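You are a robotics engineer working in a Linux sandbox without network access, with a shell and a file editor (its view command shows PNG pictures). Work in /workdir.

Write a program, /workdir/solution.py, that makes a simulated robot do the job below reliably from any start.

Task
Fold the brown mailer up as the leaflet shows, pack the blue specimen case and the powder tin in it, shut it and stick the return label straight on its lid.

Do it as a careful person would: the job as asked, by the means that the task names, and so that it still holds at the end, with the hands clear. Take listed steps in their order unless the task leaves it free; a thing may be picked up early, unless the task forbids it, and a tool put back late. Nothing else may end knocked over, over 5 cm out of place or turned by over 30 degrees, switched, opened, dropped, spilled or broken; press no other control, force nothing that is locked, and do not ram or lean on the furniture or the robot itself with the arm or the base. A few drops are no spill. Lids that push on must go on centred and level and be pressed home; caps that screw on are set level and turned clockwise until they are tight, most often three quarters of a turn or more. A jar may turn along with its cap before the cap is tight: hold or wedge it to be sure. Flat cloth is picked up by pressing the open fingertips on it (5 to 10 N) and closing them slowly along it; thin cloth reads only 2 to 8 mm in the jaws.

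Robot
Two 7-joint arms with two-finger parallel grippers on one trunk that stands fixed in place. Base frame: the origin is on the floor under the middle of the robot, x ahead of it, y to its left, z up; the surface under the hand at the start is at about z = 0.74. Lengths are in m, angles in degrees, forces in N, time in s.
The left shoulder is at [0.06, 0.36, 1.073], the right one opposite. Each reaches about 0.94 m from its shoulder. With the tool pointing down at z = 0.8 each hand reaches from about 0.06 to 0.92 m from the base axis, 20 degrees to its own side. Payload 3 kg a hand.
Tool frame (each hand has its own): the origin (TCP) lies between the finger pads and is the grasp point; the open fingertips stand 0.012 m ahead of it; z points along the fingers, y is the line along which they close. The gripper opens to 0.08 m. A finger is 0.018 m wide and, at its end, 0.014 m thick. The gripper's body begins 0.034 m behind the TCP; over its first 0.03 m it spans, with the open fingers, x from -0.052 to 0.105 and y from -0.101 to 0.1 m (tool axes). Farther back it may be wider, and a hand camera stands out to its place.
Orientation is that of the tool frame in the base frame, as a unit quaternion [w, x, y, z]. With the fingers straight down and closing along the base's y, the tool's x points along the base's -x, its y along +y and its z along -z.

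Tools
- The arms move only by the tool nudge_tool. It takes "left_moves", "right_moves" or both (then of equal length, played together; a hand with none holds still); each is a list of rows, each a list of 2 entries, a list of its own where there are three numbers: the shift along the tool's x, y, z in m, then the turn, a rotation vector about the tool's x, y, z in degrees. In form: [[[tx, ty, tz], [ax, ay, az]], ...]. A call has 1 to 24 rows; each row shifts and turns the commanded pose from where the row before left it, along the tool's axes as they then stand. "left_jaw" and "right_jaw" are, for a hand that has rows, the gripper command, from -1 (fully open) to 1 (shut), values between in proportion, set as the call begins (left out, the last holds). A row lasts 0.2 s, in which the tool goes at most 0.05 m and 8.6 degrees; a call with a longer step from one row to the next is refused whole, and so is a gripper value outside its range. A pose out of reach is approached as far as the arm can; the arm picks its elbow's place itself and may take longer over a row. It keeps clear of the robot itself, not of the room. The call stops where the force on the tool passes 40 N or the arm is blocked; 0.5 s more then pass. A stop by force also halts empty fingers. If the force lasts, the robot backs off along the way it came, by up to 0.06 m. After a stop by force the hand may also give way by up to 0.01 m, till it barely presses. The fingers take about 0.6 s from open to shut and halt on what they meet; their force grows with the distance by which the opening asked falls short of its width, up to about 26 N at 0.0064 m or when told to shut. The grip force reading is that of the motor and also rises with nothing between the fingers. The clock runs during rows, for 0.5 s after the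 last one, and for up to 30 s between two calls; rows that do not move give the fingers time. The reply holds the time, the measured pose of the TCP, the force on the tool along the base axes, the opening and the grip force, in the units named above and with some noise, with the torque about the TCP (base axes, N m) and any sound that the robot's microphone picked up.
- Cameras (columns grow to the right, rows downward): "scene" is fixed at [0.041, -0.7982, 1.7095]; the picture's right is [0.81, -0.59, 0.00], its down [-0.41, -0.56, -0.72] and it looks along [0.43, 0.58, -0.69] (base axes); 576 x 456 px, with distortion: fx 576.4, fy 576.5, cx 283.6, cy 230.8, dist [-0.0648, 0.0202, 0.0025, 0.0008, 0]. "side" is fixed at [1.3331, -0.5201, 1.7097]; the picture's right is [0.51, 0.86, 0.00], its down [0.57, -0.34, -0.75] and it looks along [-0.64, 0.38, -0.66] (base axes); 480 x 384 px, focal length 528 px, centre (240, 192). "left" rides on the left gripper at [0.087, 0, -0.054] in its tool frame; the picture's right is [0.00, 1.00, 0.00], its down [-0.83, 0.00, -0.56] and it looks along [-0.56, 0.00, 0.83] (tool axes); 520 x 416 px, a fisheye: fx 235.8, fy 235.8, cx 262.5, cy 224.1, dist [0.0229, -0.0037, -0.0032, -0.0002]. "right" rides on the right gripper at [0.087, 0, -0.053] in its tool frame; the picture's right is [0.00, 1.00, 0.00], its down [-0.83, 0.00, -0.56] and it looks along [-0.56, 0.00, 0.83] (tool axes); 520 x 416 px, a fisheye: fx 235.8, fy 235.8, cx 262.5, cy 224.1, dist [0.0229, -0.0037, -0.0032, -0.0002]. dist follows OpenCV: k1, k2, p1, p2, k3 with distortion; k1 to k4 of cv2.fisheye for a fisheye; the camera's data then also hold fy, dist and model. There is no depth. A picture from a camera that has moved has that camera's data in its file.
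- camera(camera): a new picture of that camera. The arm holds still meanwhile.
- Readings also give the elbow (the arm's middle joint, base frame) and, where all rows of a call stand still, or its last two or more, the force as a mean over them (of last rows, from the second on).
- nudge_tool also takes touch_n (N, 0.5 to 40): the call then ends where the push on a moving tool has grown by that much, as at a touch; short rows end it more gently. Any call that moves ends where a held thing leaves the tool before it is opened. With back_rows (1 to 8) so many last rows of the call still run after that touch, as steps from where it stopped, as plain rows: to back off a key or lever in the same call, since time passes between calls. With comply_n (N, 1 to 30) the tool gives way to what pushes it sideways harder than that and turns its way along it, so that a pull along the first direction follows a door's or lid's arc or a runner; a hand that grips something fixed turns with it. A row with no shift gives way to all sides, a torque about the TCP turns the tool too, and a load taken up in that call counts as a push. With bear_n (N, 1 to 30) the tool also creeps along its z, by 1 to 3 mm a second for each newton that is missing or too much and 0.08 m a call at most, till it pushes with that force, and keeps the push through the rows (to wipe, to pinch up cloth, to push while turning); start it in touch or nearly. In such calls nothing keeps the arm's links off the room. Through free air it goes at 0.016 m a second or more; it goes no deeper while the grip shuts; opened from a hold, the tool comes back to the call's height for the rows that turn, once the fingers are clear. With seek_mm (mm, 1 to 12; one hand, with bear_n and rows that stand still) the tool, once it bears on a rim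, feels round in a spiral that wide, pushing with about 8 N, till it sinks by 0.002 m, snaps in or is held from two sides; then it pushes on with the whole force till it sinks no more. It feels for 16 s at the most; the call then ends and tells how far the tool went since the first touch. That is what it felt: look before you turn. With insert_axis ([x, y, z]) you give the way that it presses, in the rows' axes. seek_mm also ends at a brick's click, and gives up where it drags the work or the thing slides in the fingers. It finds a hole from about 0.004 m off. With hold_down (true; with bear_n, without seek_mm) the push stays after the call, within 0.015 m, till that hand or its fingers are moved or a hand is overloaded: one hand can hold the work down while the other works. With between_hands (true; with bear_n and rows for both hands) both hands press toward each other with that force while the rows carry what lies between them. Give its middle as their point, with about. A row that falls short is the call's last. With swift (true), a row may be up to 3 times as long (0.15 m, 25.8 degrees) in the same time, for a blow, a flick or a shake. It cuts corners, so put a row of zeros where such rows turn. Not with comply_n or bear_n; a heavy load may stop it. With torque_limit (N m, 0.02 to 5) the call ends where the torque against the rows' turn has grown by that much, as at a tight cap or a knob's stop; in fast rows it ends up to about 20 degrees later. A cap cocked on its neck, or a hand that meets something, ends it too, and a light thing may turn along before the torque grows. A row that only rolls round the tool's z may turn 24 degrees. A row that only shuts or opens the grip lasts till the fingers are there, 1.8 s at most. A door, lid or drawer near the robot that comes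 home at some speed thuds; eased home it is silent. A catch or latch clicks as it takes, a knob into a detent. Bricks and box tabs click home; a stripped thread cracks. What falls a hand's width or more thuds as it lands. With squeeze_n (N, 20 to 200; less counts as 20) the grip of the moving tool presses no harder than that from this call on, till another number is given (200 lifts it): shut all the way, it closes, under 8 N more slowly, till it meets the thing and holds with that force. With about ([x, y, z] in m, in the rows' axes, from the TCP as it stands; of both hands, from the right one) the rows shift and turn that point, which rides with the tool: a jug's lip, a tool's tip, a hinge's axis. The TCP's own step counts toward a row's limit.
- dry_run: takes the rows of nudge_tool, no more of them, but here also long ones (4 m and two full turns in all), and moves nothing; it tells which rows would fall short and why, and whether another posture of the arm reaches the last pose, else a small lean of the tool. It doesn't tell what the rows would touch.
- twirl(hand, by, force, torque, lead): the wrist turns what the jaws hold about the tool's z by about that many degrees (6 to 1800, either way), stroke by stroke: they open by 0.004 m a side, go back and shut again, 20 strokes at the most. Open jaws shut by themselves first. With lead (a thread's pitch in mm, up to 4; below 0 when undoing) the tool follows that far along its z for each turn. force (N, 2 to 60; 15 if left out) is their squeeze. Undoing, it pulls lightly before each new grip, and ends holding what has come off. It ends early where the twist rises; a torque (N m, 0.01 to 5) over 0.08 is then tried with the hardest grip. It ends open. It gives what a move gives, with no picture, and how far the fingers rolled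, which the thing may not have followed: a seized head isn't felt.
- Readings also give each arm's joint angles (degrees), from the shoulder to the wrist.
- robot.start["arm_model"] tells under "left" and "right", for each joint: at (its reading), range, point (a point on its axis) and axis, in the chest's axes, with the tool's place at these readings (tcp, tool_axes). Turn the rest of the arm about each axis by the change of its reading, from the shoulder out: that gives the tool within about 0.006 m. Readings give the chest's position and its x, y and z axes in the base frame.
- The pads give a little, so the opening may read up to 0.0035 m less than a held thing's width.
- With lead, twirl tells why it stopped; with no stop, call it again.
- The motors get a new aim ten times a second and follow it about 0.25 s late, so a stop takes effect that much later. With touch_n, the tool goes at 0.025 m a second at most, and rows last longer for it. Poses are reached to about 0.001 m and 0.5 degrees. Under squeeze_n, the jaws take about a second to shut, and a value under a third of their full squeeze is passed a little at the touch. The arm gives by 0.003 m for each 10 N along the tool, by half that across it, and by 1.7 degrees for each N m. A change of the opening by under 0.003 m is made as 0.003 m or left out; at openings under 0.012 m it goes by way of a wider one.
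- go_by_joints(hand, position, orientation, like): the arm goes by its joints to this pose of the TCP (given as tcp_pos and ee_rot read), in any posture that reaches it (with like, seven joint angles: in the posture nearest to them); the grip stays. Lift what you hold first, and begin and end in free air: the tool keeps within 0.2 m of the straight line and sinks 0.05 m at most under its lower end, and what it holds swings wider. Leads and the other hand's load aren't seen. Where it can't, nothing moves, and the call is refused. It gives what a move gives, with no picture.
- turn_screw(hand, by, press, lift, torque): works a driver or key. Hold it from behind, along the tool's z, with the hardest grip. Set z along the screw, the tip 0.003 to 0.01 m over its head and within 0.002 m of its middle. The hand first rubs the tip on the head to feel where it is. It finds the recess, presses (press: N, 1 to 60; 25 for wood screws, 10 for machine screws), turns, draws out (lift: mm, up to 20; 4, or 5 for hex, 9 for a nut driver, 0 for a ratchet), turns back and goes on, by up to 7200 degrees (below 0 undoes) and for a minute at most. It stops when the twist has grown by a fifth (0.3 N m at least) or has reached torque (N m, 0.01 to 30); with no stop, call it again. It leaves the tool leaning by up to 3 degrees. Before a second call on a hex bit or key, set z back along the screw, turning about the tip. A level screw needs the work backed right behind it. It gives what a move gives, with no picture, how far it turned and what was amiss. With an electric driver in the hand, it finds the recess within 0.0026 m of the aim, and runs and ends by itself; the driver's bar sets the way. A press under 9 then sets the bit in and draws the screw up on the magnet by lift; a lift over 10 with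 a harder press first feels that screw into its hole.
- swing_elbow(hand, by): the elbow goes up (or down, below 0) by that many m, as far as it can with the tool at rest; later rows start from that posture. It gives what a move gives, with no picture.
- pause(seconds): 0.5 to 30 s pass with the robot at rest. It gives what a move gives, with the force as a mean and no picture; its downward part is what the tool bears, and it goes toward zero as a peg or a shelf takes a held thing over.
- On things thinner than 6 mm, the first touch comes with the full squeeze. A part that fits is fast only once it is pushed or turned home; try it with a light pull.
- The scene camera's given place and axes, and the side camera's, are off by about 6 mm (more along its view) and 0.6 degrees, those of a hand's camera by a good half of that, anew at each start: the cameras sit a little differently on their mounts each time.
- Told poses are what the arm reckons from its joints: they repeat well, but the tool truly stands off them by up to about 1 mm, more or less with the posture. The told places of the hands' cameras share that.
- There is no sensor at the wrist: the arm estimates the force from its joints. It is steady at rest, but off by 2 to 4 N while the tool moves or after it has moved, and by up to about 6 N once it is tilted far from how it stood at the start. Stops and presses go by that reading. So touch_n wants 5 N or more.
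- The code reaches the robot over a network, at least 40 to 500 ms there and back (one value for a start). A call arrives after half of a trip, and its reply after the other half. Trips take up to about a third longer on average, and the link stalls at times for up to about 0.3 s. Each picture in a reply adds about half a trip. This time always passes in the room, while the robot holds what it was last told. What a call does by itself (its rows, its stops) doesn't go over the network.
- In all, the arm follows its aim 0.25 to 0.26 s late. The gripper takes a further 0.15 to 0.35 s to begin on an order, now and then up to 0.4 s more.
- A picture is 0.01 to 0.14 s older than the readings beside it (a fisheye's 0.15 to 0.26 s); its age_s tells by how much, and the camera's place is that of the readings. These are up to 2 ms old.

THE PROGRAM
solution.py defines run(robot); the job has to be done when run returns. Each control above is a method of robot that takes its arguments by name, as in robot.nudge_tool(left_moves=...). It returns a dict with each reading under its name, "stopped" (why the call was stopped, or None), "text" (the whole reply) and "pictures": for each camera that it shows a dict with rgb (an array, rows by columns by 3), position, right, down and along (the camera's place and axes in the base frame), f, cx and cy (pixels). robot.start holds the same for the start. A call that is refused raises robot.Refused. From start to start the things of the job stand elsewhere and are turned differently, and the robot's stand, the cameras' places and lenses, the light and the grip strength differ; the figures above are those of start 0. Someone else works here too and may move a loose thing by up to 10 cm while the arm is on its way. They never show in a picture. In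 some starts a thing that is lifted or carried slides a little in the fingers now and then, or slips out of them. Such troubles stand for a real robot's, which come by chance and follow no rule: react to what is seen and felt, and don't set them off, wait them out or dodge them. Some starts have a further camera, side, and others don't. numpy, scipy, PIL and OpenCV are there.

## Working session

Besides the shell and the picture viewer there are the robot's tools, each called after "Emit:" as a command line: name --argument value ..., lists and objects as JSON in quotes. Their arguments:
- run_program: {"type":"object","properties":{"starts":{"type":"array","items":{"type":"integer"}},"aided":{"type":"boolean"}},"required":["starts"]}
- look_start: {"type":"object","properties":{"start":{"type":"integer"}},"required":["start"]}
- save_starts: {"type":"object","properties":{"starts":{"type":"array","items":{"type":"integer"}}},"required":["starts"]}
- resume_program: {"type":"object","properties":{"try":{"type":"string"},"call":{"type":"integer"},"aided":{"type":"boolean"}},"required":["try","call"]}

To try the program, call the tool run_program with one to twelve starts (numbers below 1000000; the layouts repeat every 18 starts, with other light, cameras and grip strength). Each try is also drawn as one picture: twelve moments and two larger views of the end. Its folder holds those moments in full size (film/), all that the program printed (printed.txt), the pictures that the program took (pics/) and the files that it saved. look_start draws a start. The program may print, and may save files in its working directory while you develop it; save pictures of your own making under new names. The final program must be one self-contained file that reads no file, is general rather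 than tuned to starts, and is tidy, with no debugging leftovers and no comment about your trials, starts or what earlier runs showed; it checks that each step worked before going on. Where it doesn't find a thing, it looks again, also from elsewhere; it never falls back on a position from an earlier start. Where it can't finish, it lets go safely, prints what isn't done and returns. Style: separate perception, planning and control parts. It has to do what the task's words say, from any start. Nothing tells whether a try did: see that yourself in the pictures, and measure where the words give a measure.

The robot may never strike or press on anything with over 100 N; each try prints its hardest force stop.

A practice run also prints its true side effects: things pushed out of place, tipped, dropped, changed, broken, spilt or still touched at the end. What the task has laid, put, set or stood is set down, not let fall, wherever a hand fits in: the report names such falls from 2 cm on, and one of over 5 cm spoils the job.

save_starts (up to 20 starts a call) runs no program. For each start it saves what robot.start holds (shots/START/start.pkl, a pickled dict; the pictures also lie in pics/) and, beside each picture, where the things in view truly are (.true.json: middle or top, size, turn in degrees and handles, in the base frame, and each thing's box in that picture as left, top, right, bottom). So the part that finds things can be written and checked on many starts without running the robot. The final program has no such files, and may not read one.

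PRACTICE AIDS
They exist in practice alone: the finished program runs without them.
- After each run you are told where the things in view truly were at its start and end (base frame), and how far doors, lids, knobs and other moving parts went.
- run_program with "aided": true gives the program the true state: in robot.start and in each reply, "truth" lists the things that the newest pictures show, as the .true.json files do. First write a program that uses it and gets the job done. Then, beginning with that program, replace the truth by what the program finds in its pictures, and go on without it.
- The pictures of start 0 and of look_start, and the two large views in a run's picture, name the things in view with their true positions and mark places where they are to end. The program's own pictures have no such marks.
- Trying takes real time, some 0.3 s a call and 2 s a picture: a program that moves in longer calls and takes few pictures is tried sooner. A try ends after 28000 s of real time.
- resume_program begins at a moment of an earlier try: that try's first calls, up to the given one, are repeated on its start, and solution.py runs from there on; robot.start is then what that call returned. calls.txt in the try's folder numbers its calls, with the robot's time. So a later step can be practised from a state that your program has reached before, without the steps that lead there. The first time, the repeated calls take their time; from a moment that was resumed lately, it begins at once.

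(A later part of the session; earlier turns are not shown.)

```bash
cd /workdir; cat dev/p_job.py
```

```text
def swung(box, pose, u, by):
    """A pose turned about the crease at u; above 0 it goes toward the lid."""
    spin = box.axes @ turn('y', by) @ box.axes.T
    hinge = box.point(u, 0, MID)
    return hinge + spin @ (pose[0] - hinge), spin @ pose[1]


def carried(pose, old, new, share=1.0):
    """A pose that rides with a frame for this share of the way from old to new."""
    frame = Frame(*[a + share * (b - a) for a, b in ((old.x, new.x), (old.y, new.y), (old.yaw, new.yaw))])
    return frame.points(old.local(pose[0])), frame.axes @ old.axes.T @ pose[1]


def home(site, side, axes=None):
    return site.pose(90, 245 * side, 180, attitude(0, 0, -90 * side) if axes is None else axes)


def choose_site(edge, case, tin, label):
    """The place at the table's edge that is midway between the feeder and the things to be packed."""
    y = (label.moved(-16, 60).y + min(case.y - 42, tin.y + 40)) / 2 + 5
    return edge.moved(max(50, 448 - edge.x), y)


class Job:
    def __init__(self, robot):
        self.rig = Rig(robot)
        self.left, self.right = self.rig.hand[LEFT], self.rig.hand[RIGHT]
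        self.state, self.things, self.site = {}, {}, None

    @property
    def box(self):
        return Frame(self.state['x'], self.state['y'], self.state['yaw'])

    @property
    def stand(self):
        return Frame(self.state['x'], self.state['y'])

    def expect(self, box=None, **folds):
        self.state.update({name.replace('_', ' '): angle for name, angle in folds.items()})
        if box:
            self.state.update(x=box.x, y=box.y, yaw=box.yaw)

    def park(self, side, *way, **options):
        """Takes a hand out along the way to its place beside the mailer."""
        hand = self.rig.hand[side]
        hand.move(*way, home(self.stand, side, (way[-1] if way else hand.start)[1]), unload=True, **options)

    def ready(self, side, axes=None, twist=0):
        """Puts a hand beside the mailer in the attitude and posture in which it is to begin."""
        hand, stand = self.rig.hand[side], self.stand
        if hand.miss(home(stand, side)) > 80:
            self.park(side)
        hand.fly(home(stand, side, axes), twist)
        return hand

    def survey(self):
        start = self.rig.robot.start['pictures']
        views = [View(start[hand.name], hand.pose, hand.side, hand.mount) for hand in (self.left, self.right)]
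        guess = search_blank(views)
        middle = Frame(**guess).moved(50, 0, -guess['yaw'])
        self.left.fly(home(middle.moved(-130, 70), LEFT))
        for hand in (self.right, self.left):
            for yaw in (45, -135, -90):
                axes = attitude(0, 0, yaw * hand.side)
                hand.fly(middle.pose(0, 0, 235, axes, (-15, 0, TIP)))
                views.append(hand.view())
            hand.fly(home(middle.moved(-130, 70 * hand.side), hand.side))
            views.append(hand.view())
        self.state, mounts, agreement = fit_mailer(views, guess, {'x': 20, 'y': 20, 'yaw': 5}, calibrate=True)
        for side, mount in mounts.items():
            self.rig.hand[side].mount[:] = mount
        self.seen('survey', views, guess, agreement)
        self.edge = find_table_edge(views)
        for name, side in (('case', LEFT), ('tin', LEFT), ('label', RIGHT)):
            self.things[name] = find_thing([view for view in views if view.side == side][::4], name,
                                           (self.edge.x + 210, middle.y + 350 * side), (170, 200))
        self.site = choose_site(self.edge, **self.things)
        self.mark('survey')

    def locate(self, side, twist=0):
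        """Looks at the mailer and brings its state up to date."""
        hand = self.ready(side, twist=twist)
        stand = self.stand
        views = []
        for u, v, z, yaw in ((25, 110, 240, -90), (-40, 130, 280, -50), (60, 150, 280, -120)):
            hand.move(stand.pose(u, v * side, z, attitude(0, 10 * side, yaw * side)), opening=80, unload=True)
            views.append(hand.view())
            state, agreement = find_mailer(views, self.state)
            if agreement > 0.6:
                guess, self.state = self.state, state
                self.seen('locate', views, guess, agreement)
                return self.box
            self.seen('lost', views, self.state, agreement)
        raise Trouble('the mailer does not look as it should')

    def drag(self, box, site):
        """Slides the flat blank toward the site under two fingertips, which slip a little on it."""
        hand = self.left
        axes = attitude(0, 0, -60)
        hand.move(box.pose(50, 0, 60, axes))
        hand.move(box.pose(50, 0, 12, axes), speed=100)
        hand.press(14)
        held = hand.start
        aside = Frame(box.x, site.y, box.yaw)
        goal = Frame(site.x + 0.15 * (site.x - box.x), site.y, site.yaw + 0.35 * (site.yaw - box.yaw))
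        way = [carried(held, box, aside)]
        way += [carried(way[0], aside, goal, share) for share in np.linspace(0, 1, 6)[1:]]
        hand.slide(*way)
        hand.move(hand.raised(120), unload=True); self.mark('drag')
        self.expect(site)

    def take_front_wall(self):
        """Slides the blank till its front wall overhangs the table, grips that and sets the blank square."""
        left, right, site = self.left, self.right, self.site
        brink = self.edge.moved(min(62, site.x - self.edge.x), site.y)
        for _ in range(9):
            box = self.locate(LEFT)
            u, v, _ = self.edge.local(box.point(-88, -55))
            if max(-60, 340 - self.edge.x) < u < -4 and abs(v + 55 - site.y) < 35 and abs(box.yaw - site.yaw) < 12:
                break
            self.drag(box, brink)
        else:
            raise Trouble('the blank did not come to the edge of the table')
        self.ready(LEFT, twist=45)
        self.ready(RIGHT, twist=55)
        axes = attitude(-55, 0, 90)
        at = lambda u, z: box.pose(-HALF - 45 * cos(35) + u, -55, MID + 45 * sin(35) + z, axes, (0, 0, 0))
        right.move(box.pose(40, -55, 140, attitude(0, 0, 90)), box.pose(-60, -55, 80, attitude(-25, 0, 90)), at(-22, 20), opening=80)
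        left.move(box.pose(150, 0, 60, attitude(0, 0, -90)))
        left.move(box.pose(150, 0, 12, attitude(0, 0, -90)), speed=100)
        left.press(12)
        right.move(at(-22, -8), at(0, -5), at(0, 0), speed=100)
        right.grip(); self.mark('grip')
        left.move(left.raised(120), unload=True)
        right.move(*[carried(right.start, box, site, share) for share in np.linspace(0, 1, 4)[1:]], speed=100)
        self.expect(site, front_wall=32); self.mark('placed')

    def back_wall(self):
        left, right = self.left, self.right
        box = self.locate(LEFT, 45)
        hold = attitude(20, 0, -179)
        self.ready(LEFT, hold, 65).move(box.pose(178, 82, 80, hold), opening=60)
        left.move(box.pose(178, 82, 12, hold, (9, 0, TIP)), speed=100)
        left.press(20); self.mark('hold')
        held = right.start

        def way(first, last):
            return [swung(box, swung(box, (held[0] + box.axes[:, 0] * 0.005 * min(1, a / 60), held[1]), -HALF, min(0, 60 - a)),
                          HALF, a) for a in sweep(first, last, 6)]
        right.move(*way(0, 130), speed=100)
        right.move(*way(130, 142), speed=25); self.rig.wait(2); self.mark('143')
        right.move(*way(142, 80), speed=100); self.mark('80')
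        left.move(left.backed(50), box.pose(150, 240, 170, hold), home(box, LEFT, hold), unload=True)
        right.move(*way(80, 0), speed=100); self.mark('0')
        self.expect(back_wall=70, lid=1)

    def front_wall(self):
        left, right = self.left, self.right
        box = self.locate(LEFT, 45)
        hold = attitude(0, 0, -90)
        self.ready(LEFT, hold, 50).move(box.pose(0, 190, 50, hold), opening=60)
        left.move(box.pose(0, 190, 11, hold), speed=100)
        left.press(25); self.mark('hold')
        held = right.start
        right.move(*[swung(box, held, -HALF, a) for a in sweep(0, 53)], speed=100); self.mark('88')
        right.jaws(80)
        right.move(right.shifted((-20, 0, 70)), box.pose(-122, -35, 90), box.pose(-122, -35, 10), unload=True)
        right.jaws(0); self.mark('behind')
        at = lambda u, z: box.pose(u, -35, z, DOWN, (-9, 0, TIP))
        rising = [at(-HALF - WALL * cos(a) - 2 * sin(a), 80 * sin(a) - 30) for a in sweep(30, 84, 6)]
        over = [at(-HALF - 48 * cos(a) - 2 * sin(a), MID + 48 * sin(a) - 2 * cos(a)) for a in sweep(90, 141, 6)]
        right.move(*rising, *over[:-4], speed=100)
        right.move(*over[-4:], speed=20); self.rig.wait(2); self.mark('143')
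        right.move(*over[-6::-2], at(-90, 48), box.pose(-110, -90, 120), speed=120)
        self.park(RIGHT)
        self.park(LEFT, left.raised(120))
        self.expect(front_wall=77); self.mark('free')

    def hold_front(self, side, lean=35, v=60, z=53, tilt=0):
        box = self.locate(side)
        hand = self.rig.hand[side]
        axes = attitude(-tilt, lean * side, -90 * side)
        grip = box.pose(-HALF - z * sin(tilt), v * side, z, axes, (0, 0, 0))
        above = grip[0] + box.axes @ (-.010, 0, .045), axes
        hand.move(box.pose(-70, 120 * side, 225, axes), (above[0] + (0, 0, .05), axes), above, opening=50)
        hand.move(grip, speed=100)
        hand.grip()
        hand.move(hand.shifted((0, 0, -3)), speed=20); self.mark('holding')
        self.expect(front_wall=90)

    def ears(self, side):
        box = self.box
        axes = attitude(0, 38 * side, 90 * side)
        hand = self.ready(side, axes)

        def at(end, fold, z, radius=38, gap=0):
            off = 1.5 + gap
            u = end * (HALF + (4 if end > 0 else 2) - radius * sin(fold) + off * cos(fold))
            v = side * (EAR_V + radius * cos(fold) + off * sin(fold))
            edge = 40 + 12 * (np.clip((fold - 70) / 40, 0, 1) if end > 0 else np.clip((110 - fold) / 40, 0, 1))
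            return box.pose(u, v, z, axes, (9, -side * edge, TIP))
        hand.move(box.pose(-70, 170 * side, 130, axes), at(-1, 0, 50, 38, 25), opening=80, unload=True)
        way = lambda first, last: [at(-1, a, 35 + max(0, a - 90) * .3) for a in sweep(first, last, 10)]
        hand.move(at(-1, 0, 35, 38, 10), *way(0, 150), speed=100); self.rig.wait(2); self.mark('150')
        hand.move(*way(150, 90), box.pose(-30, 170 * side, 50, axes), at(1, 0, 21, 58, 20), at(1, 0, 21, 38, 20), speed=150)
        hand.move(*[at(1, a, 21) for a in sweep(0, 110, 10)], speed=100); self.mark('110')
        hand.move(at(1, 90, 21), hand.shifted((0, 60 * side, 10)), hand.shifted((-20, 100 * side, 70)), speed=150); self.mark('ears')

    def tuck(self, side, top=155, wall=65, lean=10):
        box = self.box
        hand = self.ready(side, attitude(-lean, 0, 0))

        def at(fold, z=26, gap=0):
            off = 1.5 + gap
            return box.pose(wall - 38 * sin(fold) + off * cos(fold), side * (EAR_V + 38 * cos(fold) + off * sin(fold)), z,
                            attitude(-lean, 0, 0), (9 * np.clip((90 - fold) / 25, -1, 1), -side * 56, TIP))
        hand.move(at(60, 100, 20), at(60, 60, 20), opening=80); self.mark('by')
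        hand.move(at(60, gap=20), *[at(a) for a in sweep(60, top, 10)], speed=100); self.rig.wait(2); self.mark('top')
        hand.move(*[at(a) for a in sweep(top, 90, 15)], at(85, gap=15), at(85, 100, 25), speed=150); self.mark('tucked')
        self.park(side, box.pose(0, 230 * side, 170, attitude(-lean, 0, 0)))
        self.expect(**{f'{SIDES[side]} front ear': 86, f'{SIDES[side]} back ear': 88})

    def let_go(self, side):
        hand = self.rig.hand[side]
        hand.jaws(40)
        self.park(side, hand.raised(120), hand.shifted((30, 160 * side, 90)))
        self.expect(front_wall=80)

    def lift_side(self, side, lean):
        box = self.box
        axes = attitude(0, 45 * side, 90 * side)
        hand, holder = self.ready(side, axes), self.rig.hand[-side]
        at = lambda v, z: box.pose(-36, v * side, z, axes, (9, -side * 47, TIP))
        held = holder.start
        hand.move(at(236, 110), at(236, 60), opening=80)
        holder.move(*[swung(box, held, HALF, a) for a in (6, 12, 18, 24)], speed=100)
        hand.move(at(236, 18), at(202, 18), at(196, 45), speed=120); self.mark('under')
        holder.move(*[swung(box, held, HALF, a) for a in (18, 12, 6, 0)], swung(box, held, -HALF, -lean), speed=80)
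        arc = lambda radius, first, last: [at(SIDE + radius * cos(a) + 1.5 * sin(a), radius * sin(a)) for a in sweep(first, last, 10)]
        hand.move(*arc(112, 25, 50), *arc(106, 55, 68), speed=100); self.mark('68')
        hand.move(*arc(80, 66, 66), *arc(72, 42, 42), *arc(52, 36, 36), speed=100); self.mark('low')
        hand.move(*arc(52, 44, 89), speed=70); self.rig.wait(1.5); self.mark('up')
        hand.move(at(140, 40), at(200, 70), at(220, 130), home(box, side, axes), speed=150); self.mark('back')
        self.expect(**{f'{SIDES[side]} outer wall': 48, f'{SIDES[side]} wall top': 5, f'{SIDES[side]} inner wall': 5})

    def brace(self, roll=0.5):
        hand = self.left
        box = self.locate(LEFT)
        axes = attitude(roll, 86, 90)
        at = lambda u, v, z: box.pose(u, v, z, axes, (-9.2, 0, TIP))
        lean = 90 - self.state['back wall']
        corner = lambda lean: np.array([HALF + 60 * sin(lean) - 23 * cos(lean), 0, MID + 60 * cos(lean) + 23 * sin(lean)])
        u = corner(lean)[0] - 31
        self.ready(LEFT, axes).move(at(0, 190, 110), at(u, 130, 68), at(u, 81.5, 68), opening=45); self.mark('near')
        hand.move(at(u, 81.5, 55), speed=15, touch_n=6); self.mark('touch')
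        hand.loaded = True
        down = (hand.pose[1].T @ (0, 0, -1)).tolist()
        way = [hand.shifted(box.axes @ (corner(a) - corner(lean))) for a in np.linspace(lean, 0, 15)]
        self.rig.call('nudge_tool', left_moves=STILL * 3 + hand.rows(way, 100)[0] + STILL * 3, bear_n=14, insert_axis=down); self.mark('drag')
        self.rig.call('nudge_tool', left_moves=STILL * 9, bear_n=22, insert_axis=down); self.mark('press')

    def roll_side(self, side):
        box = self.box
        hand = self.ready(side, attitude(0, 45 * side))
        at = lambda v, z, lean, opening: box.pose(-12 - max(0, v - 130) / 10, v * side, z, attitude(0, lean * side), (0, side * opening / 2, TIP))
        hand.move(at(255, 110, 45, 55), at(250, 45, 45, 55), opening=55)
        hand.move(at(130, 48, 45, 55), speed=100); self.mark('half')
        hand.move(at(90, 48, 45, 55), speed=60); self.mark('over')
        before = 55
        for v, z, lean, opening in ((90.5, 42, 30, 55), (90.5, 34, 15, 42), (90.5, 28, 6, 28), (90.5, 24, 0, 22)):
            hand.move(at(v, z, lean, opening), opening=before, speed=40)
            before = opening
        self.mark('22')
        for _ in range(5):
            hand.move(at(90, 27.5, 0, 10), opening=0, speed=2.5, squeeze_n=20); self.mark('pinch')
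            if hand.width < 9.9:
                hand.bear(30); self.mark('bear')
                hand.jaws(14)
                hand.bear(30); self.mark('palm')
                if box.local(hand.tip)[2] < 20.5:
                    break
            hand.jaws(22)
            hand.ease()
            hand.move(at(90, 24, 0, 10), speed=40); self.mark('again')
        else:
            raise Trouble(f'the {hand.name} wall did not lock')
        hand.jaws(24, squeeze_n=200)
        hand.ease()
        self.park(side, hand.raised(130), box.pose(-15, 220 * side, 160)); self.mark('rolled')
        self.expect(back_wall=90, **{f'{hand.name} {part}': 90 for part in ('outer wall', 'wall top', 'inner wall')})

    def unbrace(self):
        hand = self.left
        hand.aim = None
        hand.move(hand.shifted((0, 0, 14)), hand.shifted((0, 70, 25)), hand.shifted((0, 110, 70)), unload=True, speed=120); self.mark('unbraced')
        self.park(LEFT)
        self.expect(front_wall=88)

    def find(self, name, side):
        hand = self.rig.hand[side]
        thing = self.things[name]
        hand.move(Frame(thing.x, thing.y).pose(0, 0, 130 + THINGS[name][1], attitude(0, 0, -90 * side), (-15, 0, TIP)), opening=80)
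        views = [hand.view()]
        self.things[name] = find_thing(views, name, (thing.x, thing.y), (120, 120))
        self.seen(name, views, None, 0)
        return self.things[name]

    def pack(self, name, v):
        hand = self.left
        box = self.locate(LEFT)
        self.park(LEFT)
        item = self.find(name, LEFT)
        off = 9 if name == 'case' else 0
        hand.move(item.pose(-off, 0, 100), item.pose(-off, 0, 32))
        hand.move(item.pose(-off, 0, 9), speed=25, touch_n=8)
        hand.grip(); self.mark('picked')
        hand.move(item.pose(-off, 0, 35), box.pose(-20, 240, 40), box.pose(-20, 215, 85), box.pose(-15, v, 85), box.pose(-7, v, 60), unload=True, speed=150)
        hand.move(box.pose(-7, v, 22), speed=50); self.mark('in')
        hand.jaws(hand.width + 5)
        hand.move(box.pose(-7, v, 100), box.pose(-25, v, 130), box.pose(-25, 230, 160), home(box, LEFT, DOWN), speed=150); self.mark('packed')

    def hold_side(self, side):
        """Presses the box to the table by the top of a side wall."""
        box = self.box
        axes = attitude(0, 86 * side, 90 * side)
        hand = self.ready(side, axes)
        at = lambda v, z: box.pose(-7, v * side, z, axes, (-9, 0, TIP))
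        hand.move(at(200, 130), at(130, 80), at(83, 76), opening=50, unload=True)
        hand.press(16); self.mark('pressing')

    def wing(self, side):
        box = self.box
        axes = attitude(0, 72 * side, 90 * side)
        hand = self.ready(side, axes)

        def at(fold, radius=42, gap=0):
            off = 1.5 + gap
            edge = 39 - 14 * np.clip((fold - 75) / 30, 0, 1)
            return box.pose(HALF - radius * sin(fold) + off * cos(fold), side * (76.8 + radius * cos(fold) + off * sin(fold)), 120,
                            axes, (0, side * edge, TIP))
        hand.move(box.pose(100, 170 * side, 150, axes), opening=50, unload=True)
        hand.move(at(0, gap=15), *[at(a) for a in sweep(0, 140, 10)], speed=100); self.mark('140')
        hand.move(box.pose(HALF - 1.5, side * 46, 120, axes), speed=50)
        hand.grip(); self.rig.wait(2); self.mark('pinched')
        self.expect(**{f'{hand.name} wing': 100})

    def leave(self, side):
        hand = self.rig.hand[side]
        if hand.width < 20:
            hand.move(hand.shifted((-26, 0, 0)), opening=80, speed=45)
        else:
            hand.move(hand.shifted((0, 0, 12)), speed=100)
        self.park(side, hand.shifted((0, 50 * side, 5)), hand.shifted((0, 110 * side, 50))); self.mark('left')

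    def flap(self, top=130):
        hand = self.ready(LEFT, DOWN)
        box = self.box

        def at(fold, radius=38, gap=0):
            off = 1.5 + gap
            return box.pose(HALF - radius * sin(fold) + off * cos(fold), 76, 164.3 + radius * cos(fold) + off * sin(fold),
                            DOWN, (9 * np.clip((90 - fold) / 15, -1, 1), 0, TIP))
        hand.move(box.pose(40, 170, 250), at(0, 85, 15), opening=80, unload=True)
        hand.move(at(0, 38, 12), *[at(a) for a in sweep(0, top, 10)], speed=100); self.rig.wait(2); self.mark('flap')
        hand.move(*[at(a, gap=4) for a in sweep(top, 70, 15)], box.pose(0, 76, 240), box.pose(40, 190, 240), speed=150); self.mark('flap')
        self.expect(flap=71)

    def shut(self, opening=44):
        hand = self.ready(RIGHT, twist=20)
        box = self.box

        def at(lid, flap, lean, lift=0):
            """The pose in which one fingertip lies on the lid and the other on the flap, at these angles."""
            along = lambda a: np.array([-sin(a), cos(a)])
            across = np.array([-cos(lean), sin(lean)])
            corner = np.array([HALF, 64.3]) + 100 * along(lid)
            on_lid, on_flap = corner + 1.5 * along(lid - 90), corner + 1.5 * along(lid + flap - 90)
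            a, b = np.linalg.solve(np.column_stack([along(lid), along(lid + flap)]), opening * across + on_lid - on_flap)
            u, z = on_lid - a * along(lid) + opening / 2 * across + lift * along(-lean)
            return box.pose(u, -10, z, attitude(lean, 0, 90))
        keys = np.array([(-5, 74, 33), (20, 72, 24), (35, 92, 6), (45, 112, -8), (58, 116, -16), (68, 112, -20)])
        way = lambda a, b: [at(*key) for key in np.linspace(a, b, 4)[1:]]
        hand.move(box.pose(40, -150, 245, attitude(15, 0, 90)), box.pose(45, -10, 235, attitude(20, 0, 90)), at(*keys[0], 25), opening=opening, unload=True)
        for a, b in zip(keys, keys[1:]):
            hand.move(*way(a, b), speed=50); self.mark('%d/%d' % tuple(b[:2]))
        top = lambda lid, lean: box.pose(HALF - 62 * sin(lid) + 1.5 * cos(lid), -10, 64.3 + 62 * cos(lid) + 1.5 * sin(lid), attitude(lean, 0, 90), (0, -opening / 2, TIP))
        hand.move(top(72, -5), top(80, 0), top(86, 0), speed=40); self.mark('86')
        hand.move(top(90, 0), speed=10)
        hand.bear(12); self.mark('90')
        self.park(RIGHT, hand.raised(150)); self.mark('shut')
        self.expect(lid=91, flap=88)

    def take_label(self):
        hand = self.ready(RIGHT, twist=45)
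        feeder = self.things['label']
        bearing = math.degrees(math.atan2(feeder.y + 360, feeder.x - 60))
        self.label_axes = axes = attitude(-55, 0, 90) @ turn('y', np.clip(feeder.yaw - bearing + 24, 0, 42))
        label = self.find('label', RIGHT)
        at = lambda u, z: label.pose(u, 0, z, axes, (-9, 0, TIP))
        hand.fly(at(-40, 190))
        hand.move(at(-70, 130), at(-55, 85), opening=36)
        hand.move(at(-21, 78), speed=60)
        hand.jaws(0); self.mark('grip')
        hand.move(at(-10, 100), at(8, 135), speed=25)
        hand.move(at(0, 160), speed=50); self.mark('peeled')

    def stick_label(self):
        left, right = self.left, self.right
        box = self.locate(LEFT)
        at = lambda u, z: box.pose(u, 0, z, self.label_axes, (-9, 0, TIP))
        axes = attitude(42, 0, -179)
        self.ready(LEFT, axes, 50)
        left.move(box.pose(110, 0, 130, axes))
        right.move(at(3.7, 160), at(3.7, 130), speed=120)
        self.seen('held', [left.view()], None, 0)
        right.move(*[at(41.5 - 63 * cos(a), 65 + 63 * sin(a)) for a in sweep(53, 14)], speed=30); self.mark('laid')
        self.seen('laid', [left.view()], None, 0)
        left.move(box.pose(50, 0, 100, axes), box.pose(24, 0, 76, axes, (9, 0, TIP)), opening=14, speed=100)
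        left.press(10); self.mark('pressed')
        right.jaws(12)
        right.move(right.shifted((-15, 0, 3)), right.shifted((-45, 0, 13)), speed=30); self.mark('back')
        self.park(LEFT, left.shifted((0, 0, 20)), box.pose(110, 60, 150, axes))
        right.move(box.pose(-70, 0, 130, self.label_axes))
        right.fly(box.pose(-20, -60, 190, attitude(0, 0, 90)))

    def rub_label(self):
        hand, box = self.right, self.box
        axes = attitude(0, 0, 90)
        hand.move(box.pose(0, 0, 75, axes), opening=0)
        for u in (0, 14, 27, -13, -26):
            for v in (0, -22, -11, 11, 22):
                hand.move(box.pose(u, v, 69, axes), speed=100, unload=True)
                hand.press(9)
                hand.move(hand.shifted((0, 0, 6)), speed=100, unload=True)
        hand.move(hand.raised(150), home(box, RIGHT)); self.mark('rubbed')
        self.locate(RIGHT)
        hand.move(home(box, RIGHT))
```

```bash
cd /workdir; cat dev/p_see.py
```

```text
# Perception

class View:
    """A hand camera's picture. `mount` is how far the camera sits off its told place and axes."""

    def __init__(self, picture, hand_pose, side, mount):
        self.picture, self.side, self.mount = picture, side, mount
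        self.told = np.array(picture['position']), np.array([picture[key] for key in ('right', 'down', 'along')])
        self.colour = np.log(cv2.GaussianBlur(picture['rgb'].astype(np.float32), (0, 0), 0.8) + 10)
        rays = self.pixel_rays()
        self.clear = self.clear_of_hand(rays, *hand_pose)
        self.outside = self.card_distance(rays)

    def camera(self, mount=None):
        mount = self.mount if mount is None else mount
        place, axes = self.told
        return place + mount[:3] @ axes / 1000, cv2.Rodrigues(np.radians(mount[3:]))[0] @ axes

    def bent(self, angle):
        return angle * (1 + sum(k * angle ** (2 * n + 2) for n, k in enumerate(self.picture['dist'])))

    def project(self, points, mount=None):
        place, axes = self.camera(mount)
        x, y, z = np.moveaxis((points - place) @ axes.T, -1, 0)
        radius = np.hypot(x, y) + 1e-9
        scale = self.bent(np.arctan2(radius, z)) / radius
        lens = self.picture
        return np.stack([lens['cx'] + lens['f'] * x * scale, lens['cy'] + lens['fy'] * y * scale], axis=-1)

    def pixel_rays(self):
        lens = self.picture
        rows, columns = np.indices(lens['rgb'].shape[:2])
        x, y = (columns - lens['cx']) / lens['f'], (rows - lens['cy']) / lens['fy']
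        radius = np.hypot(x, y) + 1e-9
        angles = np.linspace(0, 1.3, 100)
        angle = np.interp(radius, self.bent(angles), angles)
        return np.dstack([x * np.sin(angle) / radius, y * np.sin(angle) / radius, np.cos(angle)]) @ self.told[1]

    def clear_of_hand(self, rays, tcp, tool):
        """The pixels inside the lens's circle that the open hand does not cover."""
        eye, along = (self.told[0] - tcp) @ tool * 1000, rays @ tool
        _, y, z = np.moveaxis(eye + along * ((12 - eye[0]) / np.minimum(along[..., :1], -1e-6)), -1, 0)
        covered = (z < -27) | ((z < 19) & (abs(y) > 24) & (abs(y) < 90))
        return ~covered & (rays @ self.told[1][2] > cos(61))

    def card_distance(self, rays):
        """For each pixel, how many pixels it lies outside the brown card; below 0 inside."""
        red, green, blue = np.moveaxis(self.colour, -1, 0)
        brown = red - green - 0.15 * (green - blue)
        eye = self.told[0]
        x, y, _ = np.moveaxis(eye + rays * (TABLE - eye[2]) / np.minimum(rays[..., 2:], -1e-6), -1, 0)
        table = self.clear & (x > 0.38) & (x < 0.8) & (abs(y) < 0.6)
        table &= green > np.percentile(green[table], 80) - 0.4
        brown -= np.percentile(brown[table], 25)
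        card = cv2.resize(brown, None, fx=2, fy=2, interpolation=cv2.INTER_LINEAR) > 0.052
        card = cv2.morphologyEx(card.astype(np.uint8), cv2.MORPH_CLOSE, np.ones((3, 3), np.uint8))
        card = cv2.morphologyEx(card, cv2.MORPH_OPEN, cv2.getStructuringElement(cv2.MORPH_ELLIPSE, (9, 9)))
        outside, inside = (cv2.distanceTransform(mask, cv2.DIST_L2, 5) for mask in (1 - card, card))
        return cv2.resize((outside - inside + card - 0.5) / 2, None, fx=0.5, fy=0.5, interpolation=cv2.INTER_AREA)

    def sees(self, points):
        columns, rows = np.moveaxis(self.project(points), -1, 0)
        return ndimage.map_coordinates(self.clear, [rows, columns], order=0)

    def off_card(self, points, mount=None):
        columns, rows = np.moveaxis(self.project(points, mount), -1, 0)
        return ndimage.map_coordinates(self.outside, [rows, columns], order=1, mode='nearest')

    def colours(self, points):
        return cv2.remap(self.colour, self.project(points).astype(np.float32), None, cv2.INTER_LINEAR)


def grid(frame, u_range, v_range, step):
    """Points over a frame's plane, as a picture whose rows run along u and columns along v."""
    u, v = np.meshgrid(np.arange(*u_range, step), np.arange(*v_range, step), indexing='ij')
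    return frame.points(np.dstack([u, v, 0 * u]))


def best_match(field, templates):
    """(score, row, column, key) of the template's middle where it suits the field best."""
    results = []
    for key, template in templates.items():
        rows, columns = (size // 2 for size in template.shape[:2])
        padded = cv2.copyMakeBorder(field.astype(np.float32), rows, rows, columns, columns, cv2.BORDER_CONSTANT)
        _, score, _, (column, row) = cv2.minMaxLoc(cv2.matchTemplate(padded, template.astype(np.float32), cv2.TM_CCORR))
        results.append((score, row, column, key))
    return max(results)


def search_blank(views):
    """The rough state of the flat blank, wherever it lies within reach."""
    step, reach = 5, 60
    u_range, v_range = (250, 830), (-500, 560)
    points = grid(Frame(0, 0, z=2), u_range, v_range, step)
    field = np.clip(sum(np.where(view.sees(points), -np.sign(view.off_card(points)), 0) for view in views), -1, 1)
    templates = {}
    for yaw in range(-90, 91, 3):
        shape = np.zeros((2 * reach + 1, 2 * reach + 1), np.uint8)
        for corners in mailer_corners({'x': 0, 'y': 0, 'yaw': yaw}):
            cv2.fillConvexPoly(shape, np.int32(np.round(corners[::2, 1::-1] * 1000 / step + reach)), 1)
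        templates[yaw] = (2.0 * shape - cv2.dilate(shape, np.ones((11, 11), np.uint8))) / shape.sum()
    _, row, column, yaw = best_match(field, templates)
    return {'x': u_range[0] + step * row, 'y': v_range[0] + step * column, 'yaw': yaw}


def silhouette(view, corners):
    """Points on the visible outline of the panels, as weights on all their corners."""
    eye = view.camera()[0]
    everything = np.vstack(corners)
    ahead = everything.mean(axis=0) - eye
    axes = Rotation.align_vectors([(0, 0, 1)], [ahead])[0].as_matrix()
    seen = (everything - eye) @ axes.T
    flat = seen[:, :2] / np.maximum(seen[:, 2:], 0.01)
    hulls, weights, probes, first = [], [], [], 0
    for panel in corners:
        ring = first + cv2.convexHull(flat[first:first + len(panel)].astype(np.float32), returnPoints=False)[:, 0]
        first += len(panel)
        along = flat[np.roll(ring, -1)] - flat[ring]
        outward = along[:, ::-1] * (1, -1) / (np.linalg.norm(along, axis=1, keepdims=True) + 1e-12)
        hulls.append((outward, np.sum(outward * flat[ring], axis=1)))
        for a, b, normal in zip(ring, np.roll(ring, -1), outward):
            count = round(np.linalg.norm(flat[a] - flat[b]) / 0.022)
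            for t in (np.arange(count) + 0.5) / max(count, 1):
                weight = np.zeros(len(everything))
                weight[[a, b]] = 1 - t, t
                point = weight @ seen
                weights.append(weight)
                probes.append([point[:2] / point[2] + normal * out for out in (0.002, 0.016)])
    weights, probes = np.array(weights), np.array(probes)
    hidden = np.any([np.all(probes @ outward.T < offset, axis=-1) for outward, offset in hulls], axis=(0, 2))
    return weights[~hidden & view.sees(weights @ everything)]


def search_mailer(view, state, count=3):
    """The states, shifted and turned from this one, whose outline lies best on the card's edge."""
    shifts = grid(ROOM, (-120, 121), (-120, 121), 8).reshape(-1, 1, 3) - ROOM.origin
    results = []
    for yaw in state['yaw'] + np.arange(-36, 37, 4):
        corners = mailer_corners({**state, 'yaw': yaw})
        points = silhouette(view, corners) @ np.vstack(corners) + shifts
        costs = np.where(view.sees(points), np.minimum(abs(view.off_card(points)), 12), 8).mean(axis=1)
        dx, dy, _ = shifts[costs.argmin(), 0] * 1000
        results.append((costs.min(), state['x'] + dx, state['y'] + dy, yaw))
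    return [{**state, 'x': x, 'y': y, 'yaw': yaw} for _, x, y, yaw in sorted(results)[:count]]


def fit_mailer(views, guess, spread, calibrate=False):
    """Fits the mailer's outline to the card in the views.

    `spread` names what may change, with the size of its doubt. With `calibrate` the cameras' mounts are fitted too.
    Gives the state and the share of the outline that lies on an edge of the card.
    """
    names = list(spread)
    sides = sorted({view.side for view in views}) if calibrate else []
    prior = np.array([guess.get(name, 0) for name in names] + [0] * 6 * len(sides) + [0], float)
    doubt = np.array([spread[name] for name in names] + [3, 3, 6, 0.4, 0.4, 0.4] * len(sides) + [0.3], float)

    def unpacked(values):
        return {**guess, **dict(zip(names, values))}, dict(zip(sides, values[len(names):-1].reshape(-1, 6)))

    def misses(values, outlines):
        state, mounts = unpacked(values)
        corners = np.vstack(mailer_corners(state))
        return np.concatenate([view.off_card(outline @ corners, mounts.get(view.side))
                               for view, outline in zip(views, outlines)]) - values[-1]

    values = prior.copy()
    for scale in (10, 6, 3, 2, 1, 0.7):
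        corners = mailer_corners(unpacked(values)[0])
        outlines = [silhouette(view, corners) for view in views]
        for _ in range(3):
            miss = misses(values, outlines)
            slopes = np.column_stack([(misses(values + nudge, outlines) - miss) / 0.05 for nudge in np.diag(doubt * 0.05)])
            weighted = slopes.T * 0.3 / (scale ** 2 + miss ** 2)
            values -= doubt * np.linalg.solve(weighted @ slopes + np.eye(len(values)), weighted @ miss + (values - prior) / doubt)
    return *unpacked(values), np.mean(abs(misses(values, outlines)) < 1.5)


def mismatch(views, state):
    """In how many pixels the card differs from the mailer in this state."""
    count = 0
    for view in views:
        drawn = np.zeros(view.clear.shape, np.uint8)
        for corners in mailer_corners(state):
            pixels = view.project((corners[:, None] + corners).reshape(-1, 3) / 2)
            cv2.fillConvexPoly(drawn, cv2.convexHull(np.int32(pixels.round())), 1)
        count += np.count_nonzero((drawn != (view.outside < 0)) & view.clear)
    return count


def search_folds(views, state, names):
    """The state with those of the named folds set anew that plainly stand at another angle."""
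    for name in names:
        cost, angle = min((mismatch(views, {**state, name: angle}), angle) for angle in range(1, 120, 12))
        if cost < mismatch(views, state) - 300 * len(views):
            state = {**state, name: angle}
    return state


def find_mailer(views, guess, in_doubt=()):
    """The state of the mailer and how well it agrees with the views; it may have been moved since the guess."""
    def fit(state):
        return fit_mailer(views, state, {**{name: 10 for name in PANELS if state.get(name)}, 'x': 15, 'y': 15, 'yaw': 6})[::2]

    fits = [fit(guess)]
    if fits[0][1] < 0.75:
        fits += [fit(state) for state in search_mailer(views[-1], guess)]
    state, agreement = max(fits, key=lambda result: result[1])
    refolded = search_folds(views, state, in_doubt)
    return (state, agreement) if refolded is state else fit(refolded)


def find_table_edge(views):
    """A frame on the table's near edge, with u pointing onto the table; None if the edge is not in view."""
    marks = []
    for view in views:
        points = grid(ROOM, (220, 480), (-500, 500), 2)
        light = cv2.blur(view.colours(points)[..., 0], (5, 1))
        steps = np.where(view.sees(points[2:]) & view.sees(points[:-2]), light[2:] - light[:-2], 0)
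        marks += [ROOM.local(points[row + 1, column])[:2] for column, row in enumerate(steps.argmax(axis=0))
                  if steps[row, column] > 0.12]
    x, y = np.reshape(marks, (-1, 2)).T
    lines = [(abs(x - slope * y - offset) < 3) for slope in np.arange(-0.2, 0.2, 0.01) for offset in range(220, 480, 2)]
    on_line = max(lines, key=np.count_nonzero)
    if np.count_nonzero(on_line) < 100:
        return None
    slope, offset = np.polyfit(y[on_line], x[on_line], 1)
    return Frame(offset, 0, -math.degrees(math.atan(slope)))


def edge_directions(view, points):
    """How each edge runs in the picture at these points, as a doubled angle, so that light and shade don't matter."""
    colours = view.colours(points)
    green = colours[..., 1:2]
    colours = cv2.GaussianBlur(np.dstack([green, 1.5 * (colours[..., 2:] - green)]), (0, 0), 0.8)
    rise = np.gradient(colours, axis=0) + 1j * np.gradient(colours, axis=1)
    doubled = np.sum(rise ** 2, axis=2) / (np.sum(abs(rise) ** 2, axis=2) + 0.012 ** 2) * view.sees(points)
    return np.dstack([doubled.real, doubled.imag])


def outline_template(outline, yaw, step):
    corners = np.array(outline) @ turn('z', yaw)[:2, :2].T / step
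    reach = int(abs(corners).max()) + 3
    template = np.zeros((2 * reach + 1, 2 * reach + 1), complex)
    count = 0
    for a, b in zip(corners, np.roll(corners, -1, axis=0)):
        along = complex(*(b - a))
        for place in np.linspace(a, b, round(3 * abs(along)), endpoint=False) + reach:
            (row, column), (down, right) = place.astype(int), place % 1
            template[row:row + 2, column:column + 2] -= np.outer((1 - down, down), (1 - right, right)) * (along / abs(along)) ** 2
            count += 1
    return np.dstack([template.real, template.imag]) / count


def find_outline(views, outline, plane, u_range, v_range, yaws, step=1.0):
    """(score, u, v, yaw) of a flat outline in the plane of a frame; the score is 1 if all of it shows clearly."""
    margin = np.linalg.norm(outline, axis=1).max() + 4
    u_range, v_range = ((low - margin, high + margin) for low, high in (u_range, v_range))
    points = grid(plane, u_range, v_range, step)
    templates = {yaw: outline_template(outline, yaw, step) for yaw in yaws}
    score, row, column, yaw = max(best_match(edge_directions(view, points), templates) for view in views)
    return score, u_range[0] + step * row, v_range[0] + step * column, yaw


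def find_thing(views, name, around, reach):
    """The frame of the case, the tin or the label within `reach` (along x, y) of a place; None if it doesn't show."""
    outline, height, yaws = THINGS[name]
    plane = Frame(*around, z=height)
    score, u, v, yaw = find_outline(views, outline, plane, *[(-r, r) for r in reach], yaws, 2)
    fine = np.arange(-3, 4) + yaw if len(yaws) > 1 else yaws
    _, u, v, yaw = find_outline(views, outline, plane, (u - 4, u + 4), (v - 4, v + 4), fine)
    return Frame(around[0] + u, around[1] + v, yaw) if score > 0.6 else None


def find_label(view, box, u, z, slope):
    """(u, v, yaw) of the label from where it should be over the mailer; None if it doesn't show there."""
    place = box.moved(u, 0)
    plane = Frame(place.x, place.y, place.yaw, z, slope)
    score, *offset = find_outline([view], THINGS['label'][0], plane, (-25, 25), (-25, 25), range(-25, 26))
    return offset if score > 0.6 else None
```

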